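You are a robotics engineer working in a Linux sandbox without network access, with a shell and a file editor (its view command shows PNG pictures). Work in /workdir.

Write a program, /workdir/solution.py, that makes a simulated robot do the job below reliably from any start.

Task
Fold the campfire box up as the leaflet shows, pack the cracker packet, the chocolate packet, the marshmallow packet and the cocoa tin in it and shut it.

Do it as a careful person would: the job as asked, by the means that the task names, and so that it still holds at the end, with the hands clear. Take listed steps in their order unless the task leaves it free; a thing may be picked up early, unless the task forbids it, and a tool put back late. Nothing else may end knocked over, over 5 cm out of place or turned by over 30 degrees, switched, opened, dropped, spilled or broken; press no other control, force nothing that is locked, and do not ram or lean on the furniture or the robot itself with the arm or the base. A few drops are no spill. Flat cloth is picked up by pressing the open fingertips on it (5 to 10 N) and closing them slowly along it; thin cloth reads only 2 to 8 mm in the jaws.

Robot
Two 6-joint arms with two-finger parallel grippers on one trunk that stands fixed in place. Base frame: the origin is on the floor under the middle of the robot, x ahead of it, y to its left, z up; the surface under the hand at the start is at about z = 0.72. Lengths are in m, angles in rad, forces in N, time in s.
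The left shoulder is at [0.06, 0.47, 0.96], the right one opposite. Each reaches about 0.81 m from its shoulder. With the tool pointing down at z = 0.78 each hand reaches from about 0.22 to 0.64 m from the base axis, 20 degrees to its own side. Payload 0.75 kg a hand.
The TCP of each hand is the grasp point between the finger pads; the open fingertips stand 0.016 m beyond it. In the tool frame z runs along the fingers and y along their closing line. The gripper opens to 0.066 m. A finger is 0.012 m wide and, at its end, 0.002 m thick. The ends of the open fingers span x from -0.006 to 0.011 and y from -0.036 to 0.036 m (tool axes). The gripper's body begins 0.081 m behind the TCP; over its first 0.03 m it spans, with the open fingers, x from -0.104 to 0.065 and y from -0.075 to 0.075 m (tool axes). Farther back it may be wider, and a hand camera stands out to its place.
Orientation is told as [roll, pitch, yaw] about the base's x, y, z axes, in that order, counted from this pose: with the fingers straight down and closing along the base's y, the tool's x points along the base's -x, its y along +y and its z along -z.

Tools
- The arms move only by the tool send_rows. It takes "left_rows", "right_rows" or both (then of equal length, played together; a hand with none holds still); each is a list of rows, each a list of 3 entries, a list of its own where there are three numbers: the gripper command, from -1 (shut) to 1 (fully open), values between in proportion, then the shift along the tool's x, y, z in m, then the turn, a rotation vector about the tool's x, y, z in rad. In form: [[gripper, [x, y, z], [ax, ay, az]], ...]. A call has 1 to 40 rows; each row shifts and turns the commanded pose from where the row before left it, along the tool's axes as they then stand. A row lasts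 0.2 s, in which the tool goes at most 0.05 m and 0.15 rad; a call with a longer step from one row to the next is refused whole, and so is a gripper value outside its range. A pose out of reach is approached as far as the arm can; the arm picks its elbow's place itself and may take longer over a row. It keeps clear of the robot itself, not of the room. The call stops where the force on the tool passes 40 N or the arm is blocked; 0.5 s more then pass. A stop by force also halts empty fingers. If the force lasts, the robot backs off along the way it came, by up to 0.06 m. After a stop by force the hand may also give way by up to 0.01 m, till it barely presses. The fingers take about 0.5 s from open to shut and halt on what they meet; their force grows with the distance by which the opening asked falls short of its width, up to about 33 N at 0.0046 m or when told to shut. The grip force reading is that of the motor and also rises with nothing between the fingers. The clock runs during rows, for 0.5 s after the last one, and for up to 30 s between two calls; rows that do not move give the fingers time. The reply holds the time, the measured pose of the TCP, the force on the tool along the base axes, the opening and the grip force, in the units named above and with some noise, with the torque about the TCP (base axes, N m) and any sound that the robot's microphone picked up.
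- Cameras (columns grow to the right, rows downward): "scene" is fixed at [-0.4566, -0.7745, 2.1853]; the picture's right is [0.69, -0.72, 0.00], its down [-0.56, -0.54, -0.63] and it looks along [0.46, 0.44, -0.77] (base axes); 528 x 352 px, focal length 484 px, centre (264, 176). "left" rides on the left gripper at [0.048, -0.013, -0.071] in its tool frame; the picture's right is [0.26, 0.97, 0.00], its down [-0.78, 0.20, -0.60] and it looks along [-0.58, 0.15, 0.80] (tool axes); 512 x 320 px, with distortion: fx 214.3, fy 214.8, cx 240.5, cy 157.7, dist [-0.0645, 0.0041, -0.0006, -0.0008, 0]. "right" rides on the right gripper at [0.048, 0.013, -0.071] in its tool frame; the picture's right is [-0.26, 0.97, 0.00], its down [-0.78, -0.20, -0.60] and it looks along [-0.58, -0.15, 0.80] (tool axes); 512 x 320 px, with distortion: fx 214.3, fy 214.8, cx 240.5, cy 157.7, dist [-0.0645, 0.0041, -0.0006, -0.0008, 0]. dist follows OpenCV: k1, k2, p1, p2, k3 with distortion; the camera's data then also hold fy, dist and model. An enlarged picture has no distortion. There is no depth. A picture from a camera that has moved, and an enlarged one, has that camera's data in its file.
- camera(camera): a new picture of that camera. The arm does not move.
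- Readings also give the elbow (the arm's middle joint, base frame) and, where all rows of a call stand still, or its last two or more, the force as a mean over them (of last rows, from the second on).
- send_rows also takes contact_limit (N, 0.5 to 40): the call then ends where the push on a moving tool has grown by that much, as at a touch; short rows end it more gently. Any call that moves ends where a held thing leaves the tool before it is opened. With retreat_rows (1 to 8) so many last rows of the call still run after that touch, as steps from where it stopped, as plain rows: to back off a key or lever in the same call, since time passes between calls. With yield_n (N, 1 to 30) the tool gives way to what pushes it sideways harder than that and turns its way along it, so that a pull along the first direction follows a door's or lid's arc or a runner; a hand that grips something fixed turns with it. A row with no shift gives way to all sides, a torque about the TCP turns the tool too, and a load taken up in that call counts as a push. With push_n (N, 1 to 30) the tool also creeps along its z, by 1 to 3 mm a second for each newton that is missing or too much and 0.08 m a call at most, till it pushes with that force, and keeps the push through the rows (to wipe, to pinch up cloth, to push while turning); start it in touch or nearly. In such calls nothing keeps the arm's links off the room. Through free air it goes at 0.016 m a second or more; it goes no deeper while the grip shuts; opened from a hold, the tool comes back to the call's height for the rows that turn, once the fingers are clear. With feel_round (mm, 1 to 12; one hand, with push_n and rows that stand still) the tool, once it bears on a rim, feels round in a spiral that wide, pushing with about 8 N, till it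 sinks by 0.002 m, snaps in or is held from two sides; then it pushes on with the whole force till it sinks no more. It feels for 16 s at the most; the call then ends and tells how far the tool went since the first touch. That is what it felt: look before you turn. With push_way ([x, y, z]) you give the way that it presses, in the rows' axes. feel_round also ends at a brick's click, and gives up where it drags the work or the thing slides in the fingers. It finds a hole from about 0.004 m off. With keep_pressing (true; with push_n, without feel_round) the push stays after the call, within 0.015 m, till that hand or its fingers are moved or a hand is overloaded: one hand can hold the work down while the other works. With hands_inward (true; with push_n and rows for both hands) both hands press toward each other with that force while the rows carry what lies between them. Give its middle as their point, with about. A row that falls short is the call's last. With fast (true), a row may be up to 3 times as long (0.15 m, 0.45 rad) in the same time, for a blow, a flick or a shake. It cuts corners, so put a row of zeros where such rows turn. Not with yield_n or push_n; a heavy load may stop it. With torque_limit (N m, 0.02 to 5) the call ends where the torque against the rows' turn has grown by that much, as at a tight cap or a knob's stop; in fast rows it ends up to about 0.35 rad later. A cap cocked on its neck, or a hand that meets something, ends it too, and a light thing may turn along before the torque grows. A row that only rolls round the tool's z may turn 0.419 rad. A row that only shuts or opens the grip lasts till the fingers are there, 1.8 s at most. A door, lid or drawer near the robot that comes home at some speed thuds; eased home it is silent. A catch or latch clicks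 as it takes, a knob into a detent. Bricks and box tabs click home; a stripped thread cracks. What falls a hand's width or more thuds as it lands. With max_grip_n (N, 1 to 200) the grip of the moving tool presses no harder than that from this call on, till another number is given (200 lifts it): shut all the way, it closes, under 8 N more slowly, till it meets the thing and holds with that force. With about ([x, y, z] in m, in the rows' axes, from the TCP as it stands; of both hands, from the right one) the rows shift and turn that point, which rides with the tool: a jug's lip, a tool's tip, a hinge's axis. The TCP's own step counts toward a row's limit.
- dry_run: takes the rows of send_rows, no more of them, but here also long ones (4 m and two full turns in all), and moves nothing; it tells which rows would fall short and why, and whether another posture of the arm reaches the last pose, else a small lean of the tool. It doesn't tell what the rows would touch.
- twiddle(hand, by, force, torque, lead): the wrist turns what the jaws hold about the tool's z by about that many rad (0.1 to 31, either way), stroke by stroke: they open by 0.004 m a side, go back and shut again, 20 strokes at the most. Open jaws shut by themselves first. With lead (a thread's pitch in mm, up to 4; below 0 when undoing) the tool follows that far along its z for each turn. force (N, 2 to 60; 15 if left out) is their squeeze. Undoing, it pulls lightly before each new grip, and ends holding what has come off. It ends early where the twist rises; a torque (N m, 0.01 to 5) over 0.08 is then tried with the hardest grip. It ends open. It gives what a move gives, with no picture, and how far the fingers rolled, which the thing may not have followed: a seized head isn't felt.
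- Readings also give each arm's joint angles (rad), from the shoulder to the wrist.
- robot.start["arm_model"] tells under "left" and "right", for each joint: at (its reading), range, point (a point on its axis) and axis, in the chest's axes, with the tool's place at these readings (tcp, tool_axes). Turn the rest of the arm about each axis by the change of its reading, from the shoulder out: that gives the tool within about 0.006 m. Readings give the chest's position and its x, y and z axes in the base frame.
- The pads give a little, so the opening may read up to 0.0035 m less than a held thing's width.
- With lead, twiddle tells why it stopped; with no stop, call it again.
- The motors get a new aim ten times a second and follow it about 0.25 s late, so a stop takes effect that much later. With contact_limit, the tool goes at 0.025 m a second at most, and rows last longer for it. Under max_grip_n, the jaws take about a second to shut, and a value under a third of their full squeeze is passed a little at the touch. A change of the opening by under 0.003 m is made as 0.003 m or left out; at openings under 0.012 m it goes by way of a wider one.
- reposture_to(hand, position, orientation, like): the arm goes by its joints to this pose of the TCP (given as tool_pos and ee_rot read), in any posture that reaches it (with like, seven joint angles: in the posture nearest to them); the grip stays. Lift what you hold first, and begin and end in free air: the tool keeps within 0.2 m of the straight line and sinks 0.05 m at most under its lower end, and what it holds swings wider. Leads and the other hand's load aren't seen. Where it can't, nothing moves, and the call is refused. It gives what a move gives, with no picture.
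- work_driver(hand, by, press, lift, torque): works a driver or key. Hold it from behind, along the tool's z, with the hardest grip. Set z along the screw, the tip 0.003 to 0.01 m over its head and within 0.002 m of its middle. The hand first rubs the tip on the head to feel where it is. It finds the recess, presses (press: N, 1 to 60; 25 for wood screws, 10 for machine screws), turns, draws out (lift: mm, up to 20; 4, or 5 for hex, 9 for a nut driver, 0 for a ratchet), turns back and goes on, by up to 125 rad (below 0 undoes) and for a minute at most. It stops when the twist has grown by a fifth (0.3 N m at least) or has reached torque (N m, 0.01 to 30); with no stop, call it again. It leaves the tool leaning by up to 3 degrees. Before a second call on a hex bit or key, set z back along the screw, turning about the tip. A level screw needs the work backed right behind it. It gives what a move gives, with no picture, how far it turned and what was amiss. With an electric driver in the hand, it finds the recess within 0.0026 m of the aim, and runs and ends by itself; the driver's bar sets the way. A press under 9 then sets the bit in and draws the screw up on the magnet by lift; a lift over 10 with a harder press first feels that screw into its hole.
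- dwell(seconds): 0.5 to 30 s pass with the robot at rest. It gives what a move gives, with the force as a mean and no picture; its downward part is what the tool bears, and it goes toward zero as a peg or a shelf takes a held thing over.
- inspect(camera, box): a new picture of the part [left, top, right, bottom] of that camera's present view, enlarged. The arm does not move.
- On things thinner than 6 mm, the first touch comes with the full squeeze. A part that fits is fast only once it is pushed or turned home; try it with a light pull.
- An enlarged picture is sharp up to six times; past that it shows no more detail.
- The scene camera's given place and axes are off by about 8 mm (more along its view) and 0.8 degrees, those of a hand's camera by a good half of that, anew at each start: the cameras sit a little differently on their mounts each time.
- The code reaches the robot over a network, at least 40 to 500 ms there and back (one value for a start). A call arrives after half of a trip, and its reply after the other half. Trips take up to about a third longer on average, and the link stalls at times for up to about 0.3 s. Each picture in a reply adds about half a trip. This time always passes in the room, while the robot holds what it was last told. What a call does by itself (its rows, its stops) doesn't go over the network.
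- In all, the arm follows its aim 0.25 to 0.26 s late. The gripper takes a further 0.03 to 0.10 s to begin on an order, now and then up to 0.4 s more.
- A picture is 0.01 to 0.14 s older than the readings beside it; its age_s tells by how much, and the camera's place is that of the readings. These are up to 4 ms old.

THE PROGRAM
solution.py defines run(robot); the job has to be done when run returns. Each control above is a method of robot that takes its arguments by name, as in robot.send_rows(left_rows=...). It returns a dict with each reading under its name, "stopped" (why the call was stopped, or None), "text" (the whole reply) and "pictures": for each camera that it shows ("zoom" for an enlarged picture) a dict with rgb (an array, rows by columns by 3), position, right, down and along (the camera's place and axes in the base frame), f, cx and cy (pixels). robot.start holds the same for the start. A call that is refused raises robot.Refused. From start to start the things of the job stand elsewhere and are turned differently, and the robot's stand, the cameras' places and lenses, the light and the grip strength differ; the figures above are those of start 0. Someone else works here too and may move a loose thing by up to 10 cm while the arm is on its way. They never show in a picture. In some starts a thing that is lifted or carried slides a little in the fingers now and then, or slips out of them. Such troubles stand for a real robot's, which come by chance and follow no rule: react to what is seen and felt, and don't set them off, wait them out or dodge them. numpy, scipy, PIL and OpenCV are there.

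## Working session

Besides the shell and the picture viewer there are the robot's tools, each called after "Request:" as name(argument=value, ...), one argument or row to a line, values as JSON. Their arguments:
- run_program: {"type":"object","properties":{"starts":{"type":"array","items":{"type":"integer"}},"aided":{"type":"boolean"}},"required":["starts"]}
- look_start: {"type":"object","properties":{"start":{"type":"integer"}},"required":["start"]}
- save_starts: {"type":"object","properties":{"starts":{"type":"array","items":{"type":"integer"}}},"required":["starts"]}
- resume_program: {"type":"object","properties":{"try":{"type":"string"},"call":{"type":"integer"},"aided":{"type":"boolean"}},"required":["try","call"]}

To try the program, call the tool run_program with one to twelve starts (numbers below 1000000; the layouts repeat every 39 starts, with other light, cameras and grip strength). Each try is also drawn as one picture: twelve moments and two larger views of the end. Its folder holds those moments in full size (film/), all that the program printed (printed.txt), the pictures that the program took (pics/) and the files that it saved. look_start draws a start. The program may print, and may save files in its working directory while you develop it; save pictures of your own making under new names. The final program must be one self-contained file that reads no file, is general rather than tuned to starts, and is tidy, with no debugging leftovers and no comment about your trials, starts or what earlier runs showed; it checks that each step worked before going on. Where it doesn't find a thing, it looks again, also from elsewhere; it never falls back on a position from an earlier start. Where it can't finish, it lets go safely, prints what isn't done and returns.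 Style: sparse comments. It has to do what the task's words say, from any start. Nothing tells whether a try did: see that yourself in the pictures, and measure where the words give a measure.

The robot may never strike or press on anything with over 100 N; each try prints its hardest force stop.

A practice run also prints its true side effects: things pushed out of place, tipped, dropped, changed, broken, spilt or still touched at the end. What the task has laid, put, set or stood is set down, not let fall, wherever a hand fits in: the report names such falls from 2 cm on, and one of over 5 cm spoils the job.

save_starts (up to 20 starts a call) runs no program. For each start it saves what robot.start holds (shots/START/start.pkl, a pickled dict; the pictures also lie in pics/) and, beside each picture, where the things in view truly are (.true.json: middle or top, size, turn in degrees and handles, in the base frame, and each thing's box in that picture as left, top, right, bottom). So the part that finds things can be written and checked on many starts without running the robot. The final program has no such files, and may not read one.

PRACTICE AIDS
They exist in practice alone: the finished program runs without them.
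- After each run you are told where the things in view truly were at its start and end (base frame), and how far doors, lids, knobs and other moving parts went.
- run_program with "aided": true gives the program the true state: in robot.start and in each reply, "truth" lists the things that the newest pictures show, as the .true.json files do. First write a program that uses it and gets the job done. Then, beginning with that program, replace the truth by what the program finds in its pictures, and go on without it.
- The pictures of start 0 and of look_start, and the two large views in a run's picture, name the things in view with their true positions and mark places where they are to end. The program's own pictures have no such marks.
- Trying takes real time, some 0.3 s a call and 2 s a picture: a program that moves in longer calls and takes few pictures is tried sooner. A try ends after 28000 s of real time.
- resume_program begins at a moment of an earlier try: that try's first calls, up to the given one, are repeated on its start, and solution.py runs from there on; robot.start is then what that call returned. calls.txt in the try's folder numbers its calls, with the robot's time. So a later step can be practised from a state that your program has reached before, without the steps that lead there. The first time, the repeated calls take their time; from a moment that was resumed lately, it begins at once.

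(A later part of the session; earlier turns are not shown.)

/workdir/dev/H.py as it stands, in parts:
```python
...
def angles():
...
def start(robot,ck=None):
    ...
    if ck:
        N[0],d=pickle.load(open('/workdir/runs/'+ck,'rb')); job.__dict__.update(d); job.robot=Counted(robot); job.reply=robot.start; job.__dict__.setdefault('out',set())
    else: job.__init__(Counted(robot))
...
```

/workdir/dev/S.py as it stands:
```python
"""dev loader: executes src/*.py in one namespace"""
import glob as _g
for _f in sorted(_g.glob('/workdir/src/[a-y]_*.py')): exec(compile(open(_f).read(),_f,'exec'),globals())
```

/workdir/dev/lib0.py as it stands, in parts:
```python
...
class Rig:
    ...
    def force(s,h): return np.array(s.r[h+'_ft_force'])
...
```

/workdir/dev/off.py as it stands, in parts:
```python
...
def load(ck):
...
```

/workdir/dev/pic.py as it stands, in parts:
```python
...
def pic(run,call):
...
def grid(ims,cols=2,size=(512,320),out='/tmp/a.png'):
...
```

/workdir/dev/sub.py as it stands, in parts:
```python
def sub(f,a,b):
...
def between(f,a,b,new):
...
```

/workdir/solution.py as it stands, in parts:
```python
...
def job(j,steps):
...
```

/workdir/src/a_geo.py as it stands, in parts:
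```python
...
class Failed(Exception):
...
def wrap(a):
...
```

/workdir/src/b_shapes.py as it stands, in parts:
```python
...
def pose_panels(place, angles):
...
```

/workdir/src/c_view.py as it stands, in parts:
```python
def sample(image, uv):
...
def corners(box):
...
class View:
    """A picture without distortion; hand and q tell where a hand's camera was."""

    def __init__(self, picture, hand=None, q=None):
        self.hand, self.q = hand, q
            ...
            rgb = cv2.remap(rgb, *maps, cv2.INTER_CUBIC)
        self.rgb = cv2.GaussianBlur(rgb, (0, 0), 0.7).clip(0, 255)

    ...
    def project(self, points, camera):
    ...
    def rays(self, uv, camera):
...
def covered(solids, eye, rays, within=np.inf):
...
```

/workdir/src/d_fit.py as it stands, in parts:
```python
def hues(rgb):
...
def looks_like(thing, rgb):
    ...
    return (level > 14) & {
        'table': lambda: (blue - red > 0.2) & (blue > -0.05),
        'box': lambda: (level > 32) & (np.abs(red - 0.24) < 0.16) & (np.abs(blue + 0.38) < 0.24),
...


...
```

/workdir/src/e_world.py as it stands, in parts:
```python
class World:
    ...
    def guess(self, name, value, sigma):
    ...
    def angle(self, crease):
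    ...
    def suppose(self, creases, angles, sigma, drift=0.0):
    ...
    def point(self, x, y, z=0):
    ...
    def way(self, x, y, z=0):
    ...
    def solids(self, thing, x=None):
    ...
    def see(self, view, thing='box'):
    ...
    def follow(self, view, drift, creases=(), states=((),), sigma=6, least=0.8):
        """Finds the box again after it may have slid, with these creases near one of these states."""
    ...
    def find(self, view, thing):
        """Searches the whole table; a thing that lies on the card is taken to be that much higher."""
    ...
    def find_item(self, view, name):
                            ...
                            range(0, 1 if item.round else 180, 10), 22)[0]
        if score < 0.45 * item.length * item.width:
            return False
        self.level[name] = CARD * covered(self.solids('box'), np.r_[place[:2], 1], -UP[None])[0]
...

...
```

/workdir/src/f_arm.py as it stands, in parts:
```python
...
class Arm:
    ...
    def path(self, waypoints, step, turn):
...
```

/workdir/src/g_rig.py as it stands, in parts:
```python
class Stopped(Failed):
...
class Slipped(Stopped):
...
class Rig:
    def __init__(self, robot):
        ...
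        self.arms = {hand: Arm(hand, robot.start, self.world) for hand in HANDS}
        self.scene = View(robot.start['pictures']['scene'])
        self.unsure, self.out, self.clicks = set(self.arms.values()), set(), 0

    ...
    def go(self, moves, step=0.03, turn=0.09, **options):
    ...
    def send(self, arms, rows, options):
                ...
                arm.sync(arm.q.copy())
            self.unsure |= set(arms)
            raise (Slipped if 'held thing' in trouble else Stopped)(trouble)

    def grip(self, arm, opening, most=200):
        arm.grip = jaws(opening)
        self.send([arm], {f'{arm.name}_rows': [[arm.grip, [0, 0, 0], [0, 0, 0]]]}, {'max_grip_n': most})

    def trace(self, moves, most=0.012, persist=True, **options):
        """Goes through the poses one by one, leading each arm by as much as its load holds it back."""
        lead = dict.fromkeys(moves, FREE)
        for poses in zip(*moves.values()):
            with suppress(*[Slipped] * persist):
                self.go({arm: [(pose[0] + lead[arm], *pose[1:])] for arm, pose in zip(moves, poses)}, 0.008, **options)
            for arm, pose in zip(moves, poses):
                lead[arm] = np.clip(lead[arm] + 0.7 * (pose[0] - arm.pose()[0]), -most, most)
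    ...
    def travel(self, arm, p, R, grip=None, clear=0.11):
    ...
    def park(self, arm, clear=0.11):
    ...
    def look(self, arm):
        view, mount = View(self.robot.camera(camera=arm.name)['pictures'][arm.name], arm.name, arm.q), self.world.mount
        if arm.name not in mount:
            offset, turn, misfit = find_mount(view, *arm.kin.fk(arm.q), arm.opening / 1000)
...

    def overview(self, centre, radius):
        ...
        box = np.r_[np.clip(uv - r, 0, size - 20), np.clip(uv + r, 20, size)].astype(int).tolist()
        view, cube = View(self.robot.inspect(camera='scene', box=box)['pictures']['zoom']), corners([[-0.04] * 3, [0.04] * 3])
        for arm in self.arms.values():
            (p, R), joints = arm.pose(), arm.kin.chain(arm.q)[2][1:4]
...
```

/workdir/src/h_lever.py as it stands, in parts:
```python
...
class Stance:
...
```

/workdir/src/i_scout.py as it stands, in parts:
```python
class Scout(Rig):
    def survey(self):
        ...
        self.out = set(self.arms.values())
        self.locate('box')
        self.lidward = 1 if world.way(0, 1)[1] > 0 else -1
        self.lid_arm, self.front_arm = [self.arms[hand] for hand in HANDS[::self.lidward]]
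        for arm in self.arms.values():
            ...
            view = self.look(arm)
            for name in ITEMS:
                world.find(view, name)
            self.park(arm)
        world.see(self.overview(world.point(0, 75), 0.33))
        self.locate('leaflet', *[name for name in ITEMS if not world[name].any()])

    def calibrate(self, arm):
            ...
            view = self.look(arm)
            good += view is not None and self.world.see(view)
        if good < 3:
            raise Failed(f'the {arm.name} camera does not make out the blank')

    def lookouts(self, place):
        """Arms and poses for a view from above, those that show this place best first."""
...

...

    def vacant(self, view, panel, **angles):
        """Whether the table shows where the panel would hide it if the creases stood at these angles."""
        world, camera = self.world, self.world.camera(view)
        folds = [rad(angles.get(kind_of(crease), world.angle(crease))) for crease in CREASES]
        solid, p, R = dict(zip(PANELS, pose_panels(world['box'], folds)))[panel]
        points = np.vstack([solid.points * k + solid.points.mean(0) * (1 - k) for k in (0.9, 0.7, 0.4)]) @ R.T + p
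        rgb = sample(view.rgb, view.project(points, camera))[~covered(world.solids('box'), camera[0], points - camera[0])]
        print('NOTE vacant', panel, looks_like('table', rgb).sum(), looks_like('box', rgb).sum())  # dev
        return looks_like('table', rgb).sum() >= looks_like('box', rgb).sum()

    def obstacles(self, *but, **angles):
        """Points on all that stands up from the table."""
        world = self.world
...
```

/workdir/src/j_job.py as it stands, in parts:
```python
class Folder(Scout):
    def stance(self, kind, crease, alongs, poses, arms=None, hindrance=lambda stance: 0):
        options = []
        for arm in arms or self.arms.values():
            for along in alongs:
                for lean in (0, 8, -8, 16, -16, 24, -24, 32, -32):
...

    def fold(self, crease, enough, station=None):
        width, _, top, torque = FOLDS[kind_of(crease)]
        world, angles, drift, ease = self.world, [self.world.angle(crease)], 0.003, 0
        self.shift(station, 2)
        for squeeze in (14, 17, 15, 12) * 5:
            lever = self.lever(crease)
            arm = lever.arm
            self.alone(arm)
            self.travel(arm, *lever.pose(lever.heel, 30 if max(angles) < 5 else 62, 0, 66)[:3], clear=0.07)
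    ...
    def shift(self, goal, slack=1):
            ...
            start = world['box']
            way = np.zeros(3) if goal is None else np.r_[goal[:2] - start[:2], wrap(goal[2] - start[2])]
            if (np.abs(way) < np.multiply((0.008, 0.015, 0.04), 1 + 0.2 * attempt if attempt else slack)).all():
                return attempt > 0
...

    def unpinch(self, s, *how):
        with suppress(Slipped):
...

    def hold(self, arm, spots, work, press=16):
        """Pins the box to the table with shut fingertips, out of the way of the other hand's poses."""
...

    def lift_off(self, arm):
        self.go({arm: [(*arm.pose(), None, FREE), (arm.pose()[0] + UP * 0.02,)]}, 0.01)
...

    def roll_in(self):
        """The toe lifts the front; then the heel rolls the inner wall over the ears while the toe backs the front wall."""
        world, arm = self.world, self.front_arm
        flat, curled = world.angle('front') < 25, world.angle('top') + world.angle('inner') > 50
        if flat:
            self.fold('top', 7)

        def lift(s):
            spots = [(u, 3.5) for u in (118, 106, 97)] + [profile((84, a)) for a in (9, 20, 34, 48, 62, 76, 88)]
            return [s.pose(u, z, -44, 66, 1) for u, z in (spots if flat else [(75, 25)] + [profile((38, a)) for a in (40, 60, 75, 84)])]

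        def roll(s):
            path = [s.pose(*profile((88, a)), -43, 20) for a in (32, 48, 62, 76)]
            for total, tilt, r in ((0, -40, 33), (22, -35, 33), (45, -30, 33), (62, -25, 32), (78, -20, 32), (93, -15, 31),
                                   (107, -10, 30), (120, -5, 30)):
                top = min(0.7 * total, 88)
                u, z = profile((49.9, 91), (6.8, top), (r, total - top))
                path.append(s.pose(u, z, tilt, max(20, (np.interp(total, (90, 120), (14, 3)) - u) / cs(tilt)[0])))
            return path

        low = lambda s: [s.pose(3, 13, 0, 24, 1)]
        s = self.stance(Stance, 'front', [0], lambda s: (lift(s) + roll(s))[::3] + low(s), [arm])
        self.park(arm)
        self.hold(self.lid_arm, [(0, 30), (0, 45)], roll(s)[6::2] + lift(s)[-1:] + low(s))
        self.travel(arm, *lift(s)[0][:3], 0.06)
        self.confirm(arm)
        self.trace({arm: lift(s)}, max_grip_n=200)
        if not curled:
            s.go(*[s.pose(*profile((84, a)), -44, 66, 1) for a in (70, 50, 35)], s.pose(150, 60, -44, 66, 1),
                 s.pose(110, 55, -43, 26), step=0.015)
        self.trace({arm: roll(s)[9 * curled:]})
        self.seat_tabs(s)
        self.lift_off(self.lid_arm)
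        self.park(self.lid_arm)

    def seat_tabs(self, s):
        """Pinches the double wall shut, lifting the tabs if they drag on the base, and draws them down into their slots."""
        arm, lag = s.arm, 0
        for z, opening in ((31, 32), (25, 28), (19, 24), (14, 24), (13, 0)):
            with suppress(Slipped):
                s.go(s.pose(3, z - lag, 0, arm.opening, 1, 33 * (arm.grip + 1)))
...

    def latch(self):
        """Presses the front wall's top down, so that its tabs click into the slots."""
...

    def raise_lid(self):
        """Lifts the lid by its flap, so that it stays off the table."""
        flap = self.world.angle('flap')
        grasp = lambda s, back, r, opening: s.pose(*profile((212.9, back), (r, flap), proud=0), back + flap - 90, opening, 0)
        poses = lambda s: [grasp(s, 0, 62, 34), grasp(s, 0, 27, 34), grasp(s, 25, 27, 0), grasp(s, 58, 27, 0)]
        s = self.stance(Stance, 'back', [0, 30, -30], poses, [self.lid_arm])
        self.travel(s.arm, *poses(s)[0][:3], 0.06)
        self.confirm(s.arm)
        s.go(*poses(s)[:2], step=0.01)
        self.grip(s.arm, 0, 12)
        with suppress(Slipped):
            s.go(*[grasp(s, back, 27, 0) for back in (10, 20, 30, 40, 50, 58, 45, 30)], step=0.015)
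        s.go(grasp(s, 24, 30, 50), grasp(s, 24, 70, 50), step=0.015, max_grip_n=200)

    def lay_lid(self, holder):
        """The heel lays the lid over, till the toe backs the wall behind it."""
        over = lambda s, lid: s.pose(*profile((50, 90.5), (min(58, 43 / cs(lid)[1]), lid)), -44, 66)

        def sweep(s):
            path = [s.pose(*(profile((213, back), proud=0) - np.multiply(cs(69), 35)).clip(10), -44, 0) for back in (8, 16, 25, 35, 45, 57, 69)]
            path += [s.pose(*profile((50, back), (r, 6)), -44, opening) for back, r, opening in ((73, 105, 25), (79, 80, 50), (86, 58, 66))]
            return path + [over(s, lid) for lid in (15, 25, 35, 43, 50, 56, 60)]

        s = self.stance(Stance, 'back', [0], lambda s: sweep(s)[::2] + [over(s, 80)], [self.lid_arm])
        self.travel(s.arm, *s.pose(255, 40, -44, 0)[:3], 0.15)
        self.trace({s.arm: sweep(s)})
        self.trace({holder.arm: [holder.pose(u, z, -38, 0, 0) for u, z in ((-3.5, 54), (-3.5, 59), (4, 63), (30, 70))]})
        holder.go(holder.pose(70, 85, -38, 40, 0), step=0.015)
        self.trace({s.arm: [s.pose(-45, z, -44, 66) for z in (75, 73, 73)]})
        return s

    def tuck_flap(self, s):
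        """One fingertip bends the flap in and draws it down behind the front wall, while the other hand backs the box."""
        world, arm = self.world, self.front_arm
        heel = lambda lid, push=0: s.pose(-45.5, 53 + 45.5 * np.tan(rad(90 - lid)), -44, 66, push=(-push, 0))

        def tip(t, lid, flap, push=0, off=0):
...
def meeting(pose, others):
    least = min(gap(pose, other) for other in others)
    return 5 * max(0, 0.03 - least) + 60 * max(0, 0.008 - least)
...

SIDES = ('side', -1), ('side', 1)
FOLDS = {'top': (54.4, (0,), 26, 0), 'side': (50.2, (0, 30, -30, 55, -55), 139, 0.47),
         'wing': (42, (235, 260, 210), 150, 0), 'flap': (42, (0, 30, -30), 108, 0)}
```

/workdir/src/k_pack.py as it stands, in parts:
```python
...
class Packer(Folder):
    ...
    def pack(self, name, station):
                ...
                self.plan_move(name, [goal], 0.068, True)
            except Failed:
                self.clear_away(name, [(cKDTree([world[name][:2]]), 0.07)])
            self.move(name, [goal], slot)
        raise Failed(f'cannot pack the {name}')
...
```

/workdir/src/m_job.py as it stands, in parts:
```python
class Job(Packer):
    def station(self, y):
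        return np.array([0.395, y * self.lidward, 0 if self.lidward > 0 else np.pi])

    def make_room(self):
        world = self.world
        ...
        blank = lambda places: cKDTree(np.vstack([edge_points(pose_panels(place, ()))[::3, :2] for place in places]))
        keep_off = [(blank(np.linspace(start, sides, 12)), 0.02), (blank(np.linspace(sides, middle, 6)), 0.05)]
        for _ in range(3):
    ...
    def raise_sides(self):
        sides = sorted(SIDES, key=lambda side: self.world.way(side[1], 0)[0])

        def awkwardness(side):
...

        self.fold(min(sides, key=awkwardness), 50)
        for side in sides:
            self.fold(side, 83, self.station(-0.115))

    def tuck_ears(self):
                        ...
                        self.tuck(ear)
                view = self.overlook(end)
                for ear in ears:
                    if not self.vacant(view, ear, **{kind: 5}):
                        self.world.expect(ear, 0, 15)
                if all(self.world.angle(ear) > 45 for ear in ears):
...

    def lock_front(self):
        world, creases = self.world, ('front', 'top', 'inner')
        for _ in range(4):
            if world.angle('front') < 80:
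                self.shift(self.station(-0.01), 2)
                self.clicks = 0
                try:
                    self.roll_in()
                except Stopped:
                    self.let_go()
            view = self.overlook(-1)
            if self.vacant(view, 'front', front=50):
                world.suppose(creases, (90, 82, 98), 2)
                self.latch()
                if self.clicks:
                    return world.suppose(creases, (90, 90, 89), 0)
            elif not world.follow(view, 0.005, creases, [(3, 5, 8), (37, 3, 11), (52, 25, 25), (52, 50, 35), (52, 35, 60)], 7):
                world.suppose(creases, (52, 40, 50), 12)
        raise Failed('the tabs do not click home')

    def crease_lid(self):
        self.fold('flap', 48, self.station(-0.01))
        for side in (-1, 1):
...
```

```bash
cd /workdir; F='s/ e\[[^]]*\]//g; s/ T[-0-9.]+//; s/ (ls|rs|lbe|rbe|lw|rw|llw|rlw|lfe|rfe)=[-0-9]+//g; s/ERR stopped in row.*held thing.*/HELD/'; for s in 7; do echo == $s; sed -n '/CHECKPOINT tuck_ears/,/CHECKPOINT lock_front/p' runs/081_start$s/out.txt | sed -E "$F" | grep -E -A1 "seat_tabs|NOTE" | grep -v '^--' | cut -c1-130 | head -50; done; grep -E "VIEW (20|33) " runs/081_start1/out.txt | cut -c1-120; python - <<'E'
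import sys; sys.path.insert(0,'dev')
from pic import *
grid([pic('081_start1',33),'runs/081_start1/ov/033_marshmallow.png'])
E
```

```text
== 7
NOTE real 17:17:22 clock 1070
#475 1075 travel:park l[-337 207 230] F[0 -7 1] o0 b[-2 -0 -0]  
#568 1266 seat_tabs r A[-33.3 34.1 -0.1] B[3.9 34.0] o37.2 S1 F[8 8 3] fw=90 iw=34 wt=90 b[-4 -3 -0]  
#569 grip A[-31.5 34.1] B[3.3 34.3] o34.8 S5 Fz7 fw=90 iw=33 wt=92 b[-4 -3 -0]  
#570 1268 seat_tabs r A[-28.4 28.4 -0.2] B[3.9 28.4] o32.3 S3 F[1 1 10] fw=90 iw=37 wt=98 b[-4 -3 -0]  
#571 grip A[-22.2 26.4] B[4.0 26.6] o26.2 S4 Fz-1 fw=90 iw=47 wt=98 b[-4 -3 -0] HELD
#572 1271 seat_tabs r A[-23.3 23.8 -0.4] B[3.2 23.6] o26.5 S5 F[1 -1 9] fw=90 iw=50 wt=98 b[-3 -3 -0]  
#573 grip A[-22.9 23.6] B[3.1 23.4] o26.0 S8 Fz7 fw=90 iw=51 wt=98 b[-3 -2 -0]  
#574 1273 seat_tabs r A[-22.2 20.1 -0.8] B[1.3 19.8] o23.5 S5 F[9 7 11] fw=90 iw=58 wt=98 b[-2 -1 -0]  
#575 grip A[-25.3 15.9] B[-2.1 15.5] o23.2 S3 Fz0 fw=89 iw=62 wt=97 b[-3 3 -0] HELD
#576 1276 seat_tabs r A[-25.9 13.6 -1.2] B[-1.9 13.1] o24.0 S4 F[-3 -4 9] fw=89 iw=62 wt=97 b[-3 3 -0]  
#577 grip A[-25.0 13.6] B[-2.5 13.1] o22.5 S20 Fz9 fw=89 iw=65 wt=95 b[-3 3 -0]  
#578 1279 seat_tabs r A[-22.5 20.0 -0.4] B[-3.0 19.8] o19.5 S18 F[2 0 -7] bw=2 fw=89 iw=79 wt=86 b[-2 3 1 t2]  
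#579 1280 seat_tabs r A[-19.1 29.7 -0.6] B[-3.3 29.5] o15.8 S22 F[-7 -10 -10] bw=6 fw=89 iw=92 wt=77 b[-1 3 1 t5]  
#580 1281 seat_tabs r A[-16.5 38.5 -0.5] B[-3.5 38.4] o13.0 S16 F[-15 -16 -14] bw=9 fw=89 iw=104 wt=71 b[-0 2 -0 t9]  
#581 1282 seat_tabs r A[-15.0 38.8 -0.0] B[-2.3 38.7] o12.7 S16 F[-23 -25 -20] bw=9 fw=89 iw=104 wt=71 b[-2 -0 -0 t9]  
#582 1284 seat_tabs r A[-13.1 40.4 -0.2] B[-1.3 40.4] o11.8 S13 F[1 -1 -4] bw=9 fw=90 iw=107 wt=70 b[-3 -1 -1 t9]  
#583 1286 seat_tabs r A[-27.3 96.2 -1.1] B[6.5 95.6] o33.8 S0 F[-1 -1 -5] fw=90 iw=106 wt=70 b[-3 -1 -1]  
#584 1288 lift_off l[12 21 63] F[4 -5 -6] o0 fw=90 iw=106 wt=70 b[-3 -1 -1]  
NOTE vacant front 10 0
#592 1306 travel:latch r[3 -81 68] F[-3 -3 1] o0 fw=90 iw=106 wt=70 b[-3 -1 -1]  
NOTE vacant front 435 0
#603 1319 travel:latch r[1 -82 67] F[-5 -6 2] o0 fw=90 iw=106 wt=70 b[-2 2 0]  
NOTE vacant front 371 0
#614 1333 travel:latch r[-1 -81 68] F[-5 -4 2] o0 fw=90 iw=106 wt=70 b[-5 -0 -0]  
NOTE vacant front 416 0
#625 1346 travel:latch r[0 -81 68] F[-3 -4 2] o0 fw=90 iw=105 wt=70 b[-4 1 -0]  
NOTE trouble lock_front Failed('the tabs do not click home')
#634 grip o10.0 S0 Fz-5 fw=89 iw=104 wt=71 b[-5 -0 -0]  
NOTE vacant front 393 0
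#640 1371 travel:latch r[1 -79 70] F[-1 -1 3] o0 fw=89 iw=104 wt=71 b[-6 -0 -0]  
NOTE vacant front 435 0
#651 1385 travel:latch r[1 -82 69] F[-6 -6 2] o0 fw=89 iw=103 wt=71 b[-3 2 -0]  
NOTE vacant front 371 0
#662 1399 travel:latch r[0 -78 70] F[1 1 2] o0 fw=89 iw=101 wt=72 b[-5 -0 -1]  
NOTE vacant front 375 0
#673 1412 travel:latch r[3 -79 72] F[2 2 2] o0 fw=89 iw=99 wt=73 b[-5 1 -1]  
NOTE trouble lock_front Failed('the tabs do not click home')
#682 grip o10.0 S0 Fz-5 fw=89 iw=97 wt=74 b[-4 1 0]  
NOTE vacant front 374 0
#688 1437 travel:latch r[0 -81 67] F[-8 -8 1] o0 fw=89 iw=97 wt=74 b[-5 1 -0]  
NOTE vacant front 30 400
  VIEW 698 right ok n91 0.99 front=52 top=60 inner=43 | fw=52 iw=63 wt=53 b[-5 -1 -0]
#719 1490 seat_tabs r A[-32.5 33.2 -0.1] B[5.2 33.1] o37.7 S1 F[8 7 2] fw=88 iw=67 wt=63 b[-3 -3 -1]  
#720 grip A[-27.0 32.7] B[3.5 32.9] o30.5 S2 Fz3 fw=90 iw=72 wt=65 b[-3 -3 -1]  
#721 1493 seat_tabs r A[-27.1 25.2 -0.0] B[6.2 25.2] o33.3 S0 F[-1 -1 3] fw=86 iw=74 wt=70 b[-3 -3 -1]  
#722 grip A[-22.3 24.4] B[4.2 24.5] o26.5 S1 Fz4 fw=89 iw=80 wt=71 b[-3 -3 -1]  
#723 1495 seat_tabs r A[-21.5 19.9 0.2] B[4.7 20.0] o26.2 S2 F[0 -1 4] fw=88 iw=80 wt=75 b[-2 -3 -1]  
#724 grip A[-19.0 18.9] B[4.0 19.0] o23.0 S2 Fz5 fw=90 iw=83 wt=76 b[-2 -3 -1]  
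#725 1497 seat_tabs r A[-18.3 14.5 0.2] B[4.7 14.5] o23.0 S1 F[-1 -1 5] fw=88 iw=84 wt=78 b[-2 -3 -1]  
  VIEW 20 left ok n67 0.99 marshmallow packet err[-0 -1 -1] |  b[2 2 -0]
  VIEW 20 left ok n50 0.93 cocoa tin err[2 -1 -64] |  b[3 1 -0]
  VIEW 33 right ok n90 0.96 cracker packet err[-2 -3 1] |  b[2 2 -0]
  VIEW 33 right ok n72 1.00 chocolate packet err[-2 -1 -0] |  b[3 2 -0]
  VIEW 33 right ok n22 0.85 marshmallow packet err[182 -648 -67] |  b[4 3 0]
```

View /tmp/a.png

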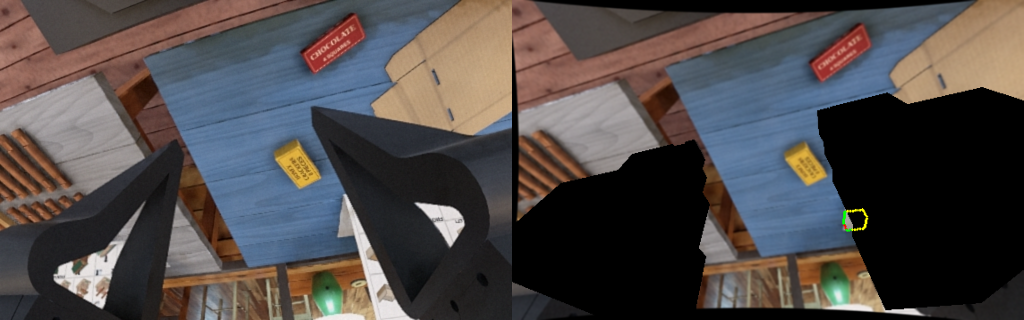

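```bash
cd /workdir; F='s/ e\[[^]]*\]//g; s/ T[-0-9.]+//; s/ (ls|rs|lbe|rbe|lw|rw|llw|rlw|lfe|rfe|fw)=[-0-9]+//g; s/ERR stopped in row.*held thing.*/HELD/; s/seat_tabs//; s/ A\[[^]]*\]//'; sed -n '/^#726 /,/^#733 /p' runs/081_start7/out.txt | sed -E "$F" | cut -c1-100; for s in 5 6 3 27; do echo == $s; sed -n '/CHECKPOINT tuck_ears/,/CHECKPOINT lock_front/p' runs/081_start$s/out.txt | sed -E "$F" | grep -E -A1 "^#[0-9]+ [0-9]+  [lr] B" | grep -v '^--' | sed -n '7,16p' | cut -c1-100; done
```

```text
#726 grip B[4.5 14.2] o22.7 S1 Fz4 iw=84 wt=78 b[-2 -3 -1]  
#727 1499  r B[4.6 12.8] o22.7 S1 F[-1 -1 5] iw=84 wt=79 b[-2 -3 -1]  
#728 grip B[3.3 11.6] o14.7 S21 Fz12 iw=100 wt=71 b[-2 -3 -1]  
#729 1501  r B[3.6 10.9] o8.3 S22 F[-10 -10 -8] iw=110 wt=70 b[-2 -3 -1]  
#730 1502  r B[3.8 11.1] o8.3 S22 F[-8 -8 6] iw=110 wt=70 b[-2 -3 -1]  
#731 1503  r B[3.8 11.3] o8.3 S22 F[-1 -2 15] iw=110 wt=71 b[-2 -3 -1]  
#732 1504  r B[4.0 11.3] o8.5 S22 F[1 1 19] iw=109 wt=71 b[-2 -3 -1]  
#733 1505  r B[4.0 11.3] o8.5 S22 F[4 3 23] iw=108 wt=73 b[-2 -3 -1]  
== 5
#487 1008  r B[2.3 15.4] o24.0 S2 F[-4 -5 2] iw=64 wt=95 b[2 -2 0]  
#488 grip B[2.3 15.4] o24.0 S2 Fz3 iw=64 wt=95 b[2 -2 0]  
#489 1010  r B[2.3 15.4] o24.0 S2 F[8 6 3] iw=64 wt=95 b[2 -2 0]  
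#490 grip B[-5.8 15.9] o8.4 S30 Fz4 iw=109 wt=72 b[3 6 0]  
#491 1013  r B[-5.4 18.7] o8.4 S31 F[-2 -3 -10] bw=1 iw=109 wt=71 b[3 5 -1 t1]  
#492 1014  r B[-4.6 17.2] o8.1 S31 F[-3 -4 -4] iw=108 wt=73 b[1 4 -1]  
#493 1015  r B[-4.0 16.0] o8.1 S30 F[-5 -4 11] iw=107 wt=73 b[0 4 -1]  
#494 1016  r B[-4.0 16.0] o8.1 S30 F[-3 -2 16] iw=107 wt=73 b[0 4 -1]  
#495 1017  r B[-4.0 16.0] o8.1 S31 F[3 2 20] iw=107 wt=74 b[0 4 -1]  
#496 1019  r B[-4.5 18.5] o8.4 S30 F[-1 -1 -10] bw=1 iw=107 wt=73 b[0 4 0 t1]  
== 6
#593 1301  r B[3.5 15.6] o24.9 S5 F[0 0 11] iw=58 wt=98 b[12 -4 -1]  
#594 grip B[3.3 15.1] o24.6 S5 Fz9 iw=59 wt=98 b[12 -4 -1]  
#595 1303  r B[3.6 14.4] o25.2 S5 F[7 5 12] iw=59 wt=98 b[12 -4 -1]  
#596 grip B[3.2 14.2] o23.5 S24 Fz14 iw=62 wt=97 b[12 -4 -1]  
#597 1306  r B[3.6 14.1] o21.8 S24 F[-12 -12 -8] iw=67 wt=93 b[12 -4 -1]  
#598 1308  r B[3.8 14.3] o17.9 S20 F[-8 -8 -10] iw=85 wt=81 b[12 -5 -1]  
#599 1310  r B[3.5 15.8] o8.7 S14 F[-10 -11 -14] iw=110 wt=70 b[13 -5 -1]  
#600 1312  r B[3.5 15.6] o8.7 S15 F[-4 -5 4] iw=109 wt=71 b[13 -5 -1]  
#601 1313  r B[3.5 14.2] o8.7 S15 F[-4 -5 15] iw=101 wt=79 b[13 -5 -1]  
#602 1314  r B[3.8 13.7] o8.7 S15 F[-2 -2 20] iw=100 wt=80 b[13 -5 -1]  ['heard: click, click']
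== 3
#642 1374  l B[1.2 21.3] o25.3 S4 F[2 -1 10] iw=54 wt=98 b[0 2 -1]  
#643 grip B[1.0 21.0] o25.3 S4 Fz10 iw=54 wt=98 b[0 2 -1]  
#644 1375  l B[0.5 15.9] o25.1 S4 F[10 -7 10] iw=58 wt=98 b[-1 2 -1]  
#645 grip B[-2.3 15.6] o21.6 S26 Fz8 iw=64 wt=96 b[-1 5 -1]  
#646 1378  l B[-8.1 26.7] o17.9 S22 F[-3 4 -5] bw=1 iw=68 wt=93 b[2 11 0 t1]  
#647 1379  l B[-8.5 36.0] o16.1 S22 F[1 1 -11] bw=4 iw=80 wt=85 b[0 10 0 t4]  
#648 1380  l B[-8.5 42.5] o15.0 S19 F[-13 14 -15] bw=6 iw=86 wt=81 b[0 9 0 t6]  
#649 1381  l B[-7.8 42.3] o14.7 S18 F[-22 21 -20] bw=6 iw=87 wt=80 b[0 8 0 t6]  
#650 1382  l B[-6.8 42.2] o14.5 S17 F[-8 8 -3] bw=6 iw=88 wt=80 b[2 7 1 t6]  
#651 1385  l B[0.3 94.5] o33.6 S0 F[-1 1 -6] iw=47 wt=57 b[2 17 0]  
== 27
#702 1602  l B[-3.4 18.9] o22.3 S5 F[0 -1 10] iw=126 wt=31 b[-7 7 -1]  
#703 grip B[-2.9 15.7] o23.6 S5 Fz4 iw=127 wt=30 b[-7 7 -1]  
#704 1605  l B[-3.7 13.6] o23.6 S6 F[3 -1 6] iw=126 wt=32 b[-7 7 -1]  
#705 grip B[-9.3 12.0] o8.5 S25 Fz4 iw=124 wt=55 b[-9 12 -1]  
#706 1608  l B[-7.6 14.6] o8.2 S25 F[1 1 -10] bw=1 iw=121 wt=58 b[-7 11 0 t1]  
#707 1610  l B[-7.5 15.0] o8.2 S25 F[-5 4 -6] bw=1 iw=121 wt=59 b[-7 10 0 t1]  
#708 1611  l B[-5.7 12.2] o8.2 S25 F[-1 0 3] iw=120 wt=59 b[-5 9 0]  
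#709 1612  l B[-5.6 11.9] o8.2 S25 F[-2 0 13] iw=120 wt=60 b[-5 9 0]  
#710 1613  l B[-5.7 11.8] o8.2 S25 F[1 -1 20] iw=120 wt=60 b[-5 9 0]  
#711 1615  l B[-6.7 14.7] o8.2 S25 F[-1 1 -9] bw=1 iw=120 wt=60 b[-5 10 0 t1]  
```

```bash
cd /workdir
cat > /tmp/wb.py <<'E'
import sys; sys.path.insert(0,'/workdir/dev')
from S import *
import glob,pickle
rows={}
for s in range(39):
    st=pickle.load(open(f'/workdir/shots/{s}/start.pkl','rb'))
    for cam,p in st['pictures'].items():
        rgb=cv2.GaussianBlur(np.asarray(p['rgb'],'f4'),(0,0),0.7)
        red,blue,level=hues(rgb)
        if cam=='scene': continue
        card=looks_like('box',rgb)&(level>70)&(rgb.max(-1)<250)
        tab=(blue-red>0.1)&(blue>-0.05)&(level>70)
        if card.sum()<3000 or tab.sum()<3000: continue
        rows[s,cam]=[np.median(red[card]),np.median(blue[card]),np.median(level[card]),np.median(red[tab]),np.median(blue[tab]),np.median(level[tab]),(looks_like('box',rgb)&(rgb.max(-1)>=250)).sum()/card.sum()]
a=np.array(list(rows.values())); np.set_printoptions(precision=2,suppress=True,linewidth=150)
print(len(a)); print(np.percentile(a,[0,5,50,95,100],axis=0))
d=a[:,4]-a[:,3]; print('table b-r',np.percentile(d,[0,5,50,95,100])); d2=d-(a[:,1]-a[:,0]+0.62); print('after wb',np.percentile(d2,[0,5,50,95,100]))
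print(np.corrcoef(a[:,:6].T))
E
python /tmp/wb.py
```

```text
78
[[  0.11  -0.42 110.48  -0.34   0.09  91.87   0.  ]
 [  0.15  -0.39 120.84  -0.28   0.1   96.01   0.  ]
 [  0.22  -0.32 143.79  -0.21   0.16 114.26   0.  ]
 [  0.27  -0.25 176.83  -0.15   0.24 142.32   0.04]
 [  0.34  -0.22 200.45  -0.07   0.26 148.2    0.84]]
table b-r [0.16 0.27 0.39 0.52 0.58]
after wb [0.23 0.25 0.3  0.35 0.37]
[[ 1.   -0.76 -0.28  0.91 -0.68 -0.22]
 [-0.76  1.    0.18 -0.71  0.91  0.17]
 [-0.28  0.18  1.    0.01  0.03  0.87]
 [ 0.91 -0.71  0.01  1.   -0.74  0.1 ]
 [-0.68  0.91  0.03 -0.74  1.   -0.03]
 [-0.22  0.17  0.87  0.1  -0.03  1.  ]]
```

```bash
cd /workdir; cp -r src /tmp/src_bak_81; cat > /tmp/e1.py <<'E'
import sys; sys.path.insert(0,'/workdir/dev')
from sub import *
# white balance
sub('src/c_view.py',"def __init__(self, picture, hand=None, q=None):","def __init__(self, picture, gain, hand=None, q=None):")
sub('src/c_view.py',"self.rgb = cv2.GaussianBlur(rgb, (0, 0), 0.7).clip(0, 255)","self.rgb = (cv2.GaussianBlur(rgb, (0, 0), 0.7) * gain).clip(0, 255 * gain.min()).astype('f4')")
sub('src/g_rig.py',"        self.scene = View(robot.start['pictures']['scene'])\n","        self.gain = {camera: np.ones(3) for camera in (None, *HANDS)}\n        self.scene = View(robot.start['pictures']['scene'], self.gain[None])\n")
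sub('src/g_rig.py',"        view, mount = View(self.robot.camera(camera=arm.name)['pictures'][arm.name], arm.name, arm.q), self.world.mount\n",
"        picture, mount = self.robot.camera(camera=arm.name)['pictures'][arm.name], self.world.mount\n        view = View(picture, self.gain[arm.name], arm.name, arm.q)\n")
sub('src/g_rig.py',"        view, cube = View(self.robot.inspect(camera='scene', box=box)['pictures']['zoom']), corners([[-0.04] * 3, [0.04] * 3])\n",
"        view = View(self.robot.inspect(camera='scene', box=box)['pictures']['zoom'], self.gain[None])\n        cube = corners([[-0.04] * 3, [0.04] * 3])\n")
sub('src/d_fit.py',"(blue - red > 0.2) & (blue > -0.05)","(blue - red > 0.18) & (blue > -0.05)")
sub('src/i_scout.py',"        self.locate('box')\n        self.lidward","        self.locate('box')\n        self.balance(self.overview(world.point(0, 75), 0.33))\n        self.lidward")
sub('src/i_scout.py',"            for name in ITEMS:\n                world.find(view, name)\n","            for name in ITEMS:\n                if view and not world[name].any():\n                    world.find(view, name)\n")
sub('src/i_scout.py',"            good += view is not None and self.world.see(view)\n","            if view and self.world.see(view):\n                good += 1\n                self.balance(view, 1 / good)\n")
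sub('src/i_scout.py',"    def lookouts(self, place):",'''    def balance(self, view, weight=1.0):
        """Takes the camera's colour cast from how the flat card shows."""
        points = np.array([self.world.point(x, y) for x in range(-70, 71, 10) for y in range(-170, 290, 10)])
        rgb = sample(view.rgb, view.project(points, self.world.camera(view)))
        red, blue, _ = hues(rgb[looks_like('box', rgb)])
        if len(red) > 50:
            self.gain[view.hand] *= np.exp(weight * np.array([0.22 - np.median(red), 0, -0.32 - np.median(blue)]))
        print('NOTE gain', view.hand, len(red), self.gain[view.hand].round(2))  # dev

    def lookouts(self, place):''')
between('src/i_scout.py',"    def vacant(","    def obstacles(",'''    def vacant(self, view, panel, **angles):
        """Whether no card shows where the panel would be if the creases stood at these angles."""
        world, camera = self.world, self.world.camera(view)
        folds = [rad(angles.get(kind_of(crease), world.angle(crease))) for crease in CREASES]
        solid, p, R = dict(zip(PANELS, pose_panels(world['box'], folds)))[panel]
        uv = view.project(np.vstack([solid.points * k + solid.points.mean(0) * (1 - k) for k in (0.9, 0.7, 0.4)]) @ R.T + p, camera)
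        near = [covered(world.solids('box'), camera[0], view.rays(uv + d, camera)) for d in product((-3, 3), repeat=2)]
        rgb = sample(view.rgb, uv)[~np.any(near, 0)]
        print('NOTE vacant', panel, (rgb.max(1) > 32).sum(), looks_like('table', rgb).sum(), looks_like('box', rgb).sum())  # dev
        return looks_like('box', rgb).sum() <= 0.4 * (rgb.max(1) > 32).sum()

''')
sub('src/m_job.py',"                view = self.overlook(end)\n                for ear in ears:\n                    if not self.vacant(view, ear, **{kind: 5}):",
"                view = self.overlook(end)\n                self.world.follow(view, 0.003, least=0.7)\n                for ear in ears:\n                    if not self.vacant(view, ear, **{kind: -4}):")
# hidden items
sub('src/e_world.py',"        if score < 0.45 * item.length * item.width:\n",
"        top = item.solid.points * (0.8, 0.8, 0) @ rz(place[2]).T + np.r_[place[:2], TABLE + item.height]\n        if score < 0.45 * item.length * item.width or sample(view.rgb, view.project(top, self.camera(view))).any(1).mean() < 0.65:\n")
# holder
sub('src/g_rig.py',"            self.unsure |= set(arms)\n            raise (Slipped if 'held thing' in trouble else Stopped)(trouble)\n",
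'''            self.unsure |= set(arms)
            if 'held thing' not in trouble:
                raise Stopped(trouble)
            for arm in set(self.arms.values()) - set(arms):
                self.bear_down(arm)
            raise Slipped(trouble)

    def bear_down(self, arm):
        """A hand that holds the box down gives way at the other's stop, so its push is built up again."""
        for _ in range(4):
            if arm.push[2] < -8 and arm.force[2] < 1 - arm.push[2]:
                self.unsure.add(arm)
                self.go({arm: [(arm.pose(arm.aim)[0] - UP * 0.003,)]})
''')
# drag
sub('src/j_job.py',"            options = []\n            for side in (side for side in SIDES if world.angle(side) > 40):\n",
"            options, standing = [], [side for side in SIDES if world.angle(side) > 40]\n            if not standing and abs(DRAG_X - start[0]) > 0.05:\n                self.drag(np.array([DRAG_X - start[0], 0, 0]))\n                continue\n            for side in standing:\n")
sub('src/j_job.py',"            way = np.zeros(3) if goal is None else np.r_[goal[:2] - start[:2], wrap(goal[2] - start[2])]\n","            way = np.r_[goal[:2] - start[:2], wrap(goal[2] - start[2])]\n")
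sub('src/j_job.py',"def fold(self, crease, enough, station=None):","def fold(self, crease, enough, station):")
sub('src/j_job.py',"self.fold('top', 7)","self.fold('top', 7, self.station(-0.01))")
sub('src/j_job.py',"    def unpinch(self",'''    def drag(self, way):
        """Slides the flat blank under the fingertips."""
        world = self.world
        arm = self.arms[HANDS[int(world.point(0, 40)[1] < 0)]]
        self.alone(arm)
        self.hold(arm, [(0, 40)], [], way)
        self.lift_off(arm)
        world.guess('box', world['box'] + 0.8 * way, 0.004)
        self.park(arm)
        self.sighted(None, drift=0.012)

    def unpinch(self''')
between('src/j_job.py',"    def hold(self","    def lift_off(",'''    def hold(self, arm, spots, work, way=FREE):
        """Pins the box to the table with shut fingertips, out of the way of the other hand's poses, and moves it so far."""
        card = self.obstacles()
        (p, R, _), _ = self.attitude(arm, lambda R: [[(self.world.point(*spot, 4) + d, R, -1) for d in (0, way)] for spot in spots],
                                     lambda path: crowding(path, card) + meeting(path[0], work))
        self.travel(arm, p + UP * 0.01, R, -1, 0.085)
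        self.go({arm: [(p, R, -1, -UP * 16), (p + way,)]}, 0.005)

''')
sub('src/j_job.py',"least = min(gap(pose, other) for other in others)","least = min((gap(pose, other) for other in others), default=1)")
sub('src/j_job.py',"SIDES = ('side', -1), ('side', 1)\n","DRAG_X = 0.405\nSIDES = ('side', -1), ('side', 1)\n")
st='''    def station(self, y):
        return np.array([0.395, y * self.lidward, 0 if self.lidward > 0 else np.pi])

'''
sub('src/m_job.py',st,'')
sub('src/j_job.py',"class Folder(Scout):\n","class Folder(Scout):\n"+st)
sub('src/m_job.py',"keep_off = [(blank(np.linspace(start, sides, 12)), 0.02),","keep_off = [(blank([*np.linspace(start, sides, 12), (DRAG_X, *start[1:])]), 0.02),\n                   ")
sub('src/m_job.py',"        self.fold(min(sides, key=awkwardness), 50)\n        for side in sides:\n            self.fold(side, 83, self.station(-0.115))\n",
"        self.shift(station, 2)\n        self.fold(min(sides, key=awkwardness), 50, station)\n        for side in sides:\n            self.fold(side, 83, station)\n")
sub('src/m_job.py',"        sides = sorted(SIDES, key=lambda side: self.world.way(side[1], 0)[0])\n","        sides, station = sorted(SIDES, key=lambda side: self.world.way(side[1], 0)[0]), self.station(-0.115)\n")
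# front
between('src/j_job.py',"    def roll_in(self):","    def latch(",'''    def roll_in(self):
        """The toe lifts the front; then the heel rolls the inner wall over the ears while the toe backs the front wall."""
        world, arm = self.world, self.front_arm
        flat, curled = world.angle('front') < 25, world.angle('top') + world.angle('inner') > 50
        if flat:
            self.fold('top', 7, self.station(-0.01))

        def lift(s):
            spots = [(u, 3.5) for u in (118, 106, 97)] + [profile((84, a)) for a in (9, 20, 34, 48, 62, 76, 88)]
            return [s.pose(u, z, -44, 66, 1) for u, z in (spots if flat else [(75, 25)] + [profile((38, a)) for a in (40, 60, 75, 84)])]

        def roll(s):
            """Of two creases in a row the softer takes all the fold, unless the push is close to the first."""
            path = [s.pose(*profile((78, a)), -43, 20) for a in (32, 48, 62, 76)]
            for top, inner, tilt, r, toe in ((0, 0, -40, 19, 18), (18, 6, -35, 15, 18), (40, 8, -30, 13, 18), (58, 9, -25, 12, 18),
                                             (72, 10, -20, 12, 16), (80, 12, -15, 14, 14), (80, 22, -12, 24, 11), (82, 28, -8, 30, 7),
                                             (84, 36, -5, 30, 3)):
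                u, z = profile((49.9, 91), (6.8, top), (r, inner))
                push = np.multiply(cs(181 + top + inner), 7 * (r < 18))
                path.append(s.pose(u, z, tilt, max(20, (toe - u) / cs(tilt)[0]), push=push))
            return path

        low = lambda s: [s.pose(3, z, 0, 37, 1) for z in (75, 50, 13)]
        s = self.stance(Stance, 'front', [0], lambda s: (lift(s) + roll(s))[::3] + low(s), [arm])
        self.park(arm)
        self.hold(self.lid_arm, [(0, 30), (0, 45)], roll(s)[6::2] + lift(s)[-1:] + low(s))
        standing = world.angle('front') > 80
        self.travel(arm, *(low if standing else lift)(s)[0][:3], 0.06)
        self.confirm(arm)
        self.trace({arm: [s.pose(9, z, 0, 43, 1) for z in (60, 45)] if standing else lift(s)}, max_grip_n=200)
        if not curled:
            s.go(*[s.pose(*profile((84, a)), -44, 66, 1) for a in (70, 50, 35)], s.pose(150, 60, -44, 66, 1),
                 s.pose(110, 50, -43, 26), step=0.015)
        if not standing:
            self.trace({arm: roll(s)[10 * curled:]})
        self.seat_tabs(s)
        self.lift_off(self.lid_arm)
        self.park(self.lid_arm)

    def seat_tabs(self, s):
        """Pinches the double wall shut, lifting the tabs if they drag on the base, and draws them down into their slots."""
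        arm, lag, steps = s.arm, 0, [(31, 32), (25, 28), (19, 24), (14, 24), (13, 0)]

        def draw(pull):
            u, z, _ = s.finger(1)
            with suppress(Slipped):
                s.go(s.pose(u, z + np.sign(pull + 1), 0, arm.opening, 1, 0, (0, pull)))

        for left in (2, 1, 0):
            for z, opening in steps:
                with suppress(Slipped):
                    s.go(s.pose(3, z - lag, 0, arm.opening, 1, 33 * (arm.grip + 1)))
                lag = np.clip(lag + 0.7 * (s.finger(1)[1] - z), 0, 12)
                with suppress(Slipped):
                    self.grip(arm, opening)
            for pull in (0, 4, 8, 12):
                if arm.opening > 10.5:
                    draw(pull)
                    with suppress(Slipped):
                        self.grip(arm, 0)
            if arm.opening <= 10.5 or not left:
                break
            draw(0)
            with suppress(Slipped):
                self.grip(arm, 26)
            lag, steps = 0, steps[-3:]
        for pull in (0, -6, -12, -18, -22, 0):
            draw(pull)
        u, z, _ = s.finger(0)
        s.go(s.pose(u, z + 3, 0, 34, 0), s.pose(u, 85, 0, 34, 0))

''')
between('src/m_job.py',"    def lock_front(self):","    def crease_lid(",'''    def lock_front(self):
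        world, creases = self.world, ('front', 'top', 'inner')
        for _ in range(4):
            self.shift(self.station(-0.01), 2)
            try:
                self.roll_in()
            except Stopped:
                self.let_go()
            view = self.overlook(-1)
            world.suppose(creases, (90, 82, 98), 2)
            if self.vacant(view, 'front', front=50):
                self.latch()
                if self.clicks:
                    return world.suppose(creases, (90, 90, 89), 0)
                view = self.overlook(-1)
            if not self.vacant(view, 'front', front=50):
                self.clicks = 0
                if not world.follow(view, 0.005, creases, [(3, 5, 8), (37, 3, 11), (52, 25, 25), (52, 50, 35), (52, 35, 60)], 7):
                    world.suppose(creases, (52, 40, 50), 12)
        raise Failed('the tabs do not click home')

''')
# lid
between('src/j_job.py',"    def raise_lid(self):","    def tuck_flap(",'''    def raise_lid(self):
        """Lifts the lid by its flap, so that the back wall takes a set and stays off the table."""
        flap = self.world.angle('flap')

        def grasp(s, back, r, opening):
            return s.pose(*profile((212.9, back), (r, flap), proud=0), min(back + flap - 90, 21), opening, 0)

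        poses = lambda s: [grasp(s, 0, 62, 34), grasp(s, 0, 27, 34), grasp(s, 25, 27, 0), grasp(s, 72, 27, 0)]
        s = self.stance(Stance, 'back', [0, 30, -30], poses, [self.lid_arm])
        self.travel(s.arm, *poses(s)[0][:3], 0.06)
        self.confirm(s.arm)
        s.go(*poses(s)[:2], step=0.01)
        self.grip(s.arm, 0, 12)
        with suppress(Slipped):
            s.go(*[grasp(s, back, 27, 0) for back in (10, 20, 30, 40, 50, 61, 72, 60, 48, 38)], step=0.015)
        s.go(grasp(s, 33, 30, 50), grasp(s, 33, 70, 50), step=0.015, max_grip_n=200)

    def lay_lid(self, holder):
        """The shut tips stand the back wall up; then the toe stays behind it while the heel lays the lid over."""

        def sweep(s):
            path = [s.pose(*(profile((213, back), proud=0) - np.multiply(cs(69), 35)).clip(10), -44, 0) for back in (8, 16, 25, 35, 45, 57, 69)]
            path += [s.pose(u, z, -50, opening) for u, z, opening in ((48, 150, 35), (38, 120, 66), (31, 95, 66), (58, 55, 0), (58, 18, 0))]
            path += [s.pose(*profile((45, back)), -50, 0, push=np.multiply(cs(back + 90), 3)) for back in (20, 34, 48, 62, 76, 88)]
            path += [s.pose(4, 49, -44, opening, 1, push=(-3, 0)) for opening in (0, 22, 44, 66)]
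            return path + [s.pose(*profile((50, 90.5), (43 / cs(lid)[1], lid)), -44, 66) for lid in (50, 56, 60)]

        s = self.stance(Stance, 'back', [0], lambda s: sweep(s)[::2] + [s.pose(-45, 62, -44, 66)], [self.lid_arm])
        self.travel(s.arm, *s.pose(265, 40, -44, 0)[:3], 0.19)
        self.trace({s.arm: sweep(s)})
        self.trace({holder.arm: [holder.pose(u, z, -38, 0, 0) for u, z in ((-3.5, 54), (-3.5, 59), (4, 63), (30, 70))]})
        holder.go(holder.pose(70, 85, -38, 40, 0), step=0.015)
        self.trace({s.arm: [s.pose(-45, z, -44, 66) for z in (75, 73, 73)]})
        return s

''')
# relocate
sub('src/k_pack.py',"            except Failed:\n                self.clear_away(name,","            except Failed:\n                self.locate(name)\n                self.clear_away(name,")
sub('dev/H.py',"job.__dict__.setdefault('out',set())","job.__dict__.setdefault('out',set()); job.__dict__.setdefault('gain',{c:np.ones(3) for c in (None,*HANDS)})")
E
python /tmp/e1.py; cat dev/off.py; cat dev/fuzz.py | head -70; grep -n "View(" dev/*.py | head
```

```text
import sys,pickle; sys.path.insert(0,'/workdir/dev')
from S import *
import S
def load(ck):
    job=Job.__new__(Job); n,d=pickle.load(open('/workdir/runs/'+ck,'rb')); job.__dict__.update(d); return job
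"""runs the whole job without physics, with random outcomes, to catch Python errors and planning dead ends"""
import sys,traceback,collections; sys.path.insert(0,'/workdir/dev')
from mock import *
import S
def trial(n,seed,p):
    rng=np.random.default_rng(seed); j=mock(n); w=j.world; calls=[0]; bad=lambda k=1:rng.random()<p*k
    class V:
        hand=None
        def mask(s,*a): pass
    class R:
        class Refused(Exception): pass
        def dwell(s,**k): return None
    j.robot=R(); j.take=lambda r:None; j.look=lambda arm:V(); j.overview=lambda *a:V(); w.camera=lambda *a:None
    def send(arms,rows,options):
        calls[0]+=1; fn=[f.name for f in traceback.extract_stack(limit=8)]
        for arm in arms:
            arm.q=arm.aim.copy(); arm.opening=33*(arm.grip+1); arm.force=-arm.push+rng.normal(0,2,3); arm.torque=rng.normal(0,.5,3); arm.squeeze=rng.uniform(0,20)
            if 'pick' in fn and arm.grip<-.9: arm.opening=held[0]
        if 'latch' in fn and not bad(3): j.clicks+=1
        if bad(.3):
            for arm in arms: arm.sync(arm.q.copy())
            j.unsure|=set(arms); raise (Slipped if rng.random()<.5 else Stopped)('x')
    j.send=send; j.reset=lambda arm:j.unsure.discard(arm); held=[0]; pick0=j.pick
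    def pick(name,*a): held[0]=1000*ITEMS[name].width; return pick0(name,*a)
    j.pick=pick; state={}
    def choose(view,thing,sup,least=0):
        if bad(3): return False
        fn=[f.name for f in traceback.extract_stack(limit=8)]; k=0
        if 'is_shut' in fn: k=0 if state.get('tucked') and not bad(10) else rng.integers(1,len(sup)) if state.get('tucked') or bad(5) else 1
        elif bad(5): k=rng.integers(len(sup))
        sup[k]()
        if 'fold' in fn and 'sighted' in fn:
            for c in CREASES:
                if kind_of(c) in('side','wing','flap','top') and 1<w.angle(c)<85 and w.sigma(c)[0]>.09: w.expect(c,w.angle(c)+9,1)
        if bad(): w.x[w.at[thing]]+=rng.normal(0,[.01,.01,.04])
        return True
    w.choose=choose; w.find=lambda v,t:not bad(3); j.vacant=lambda *a,**k:not bad(10)
    t0=j.tuck_flap
    def tuck_flap(s): state['tucked']=1; t0(s)
    j.tuck_flap=tuck_flap; o='%d/%d '%(n,seed)
    for name,step in STEPS.items():
        try: trouble=j.attempt(step)
        except Exception: print(o,name); traceback.print_exc(); return
        if trouble: o+='GAVE UP %s %r'%(step.__name__,trouble); break
    print(o,calls[0],'calls',flush=True)
for n in eval(sys.argv[1]): trial(n,n+int(sys.argv[3]) if len(sys.argv)>3 else n,float(sys.argv[2]))
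```

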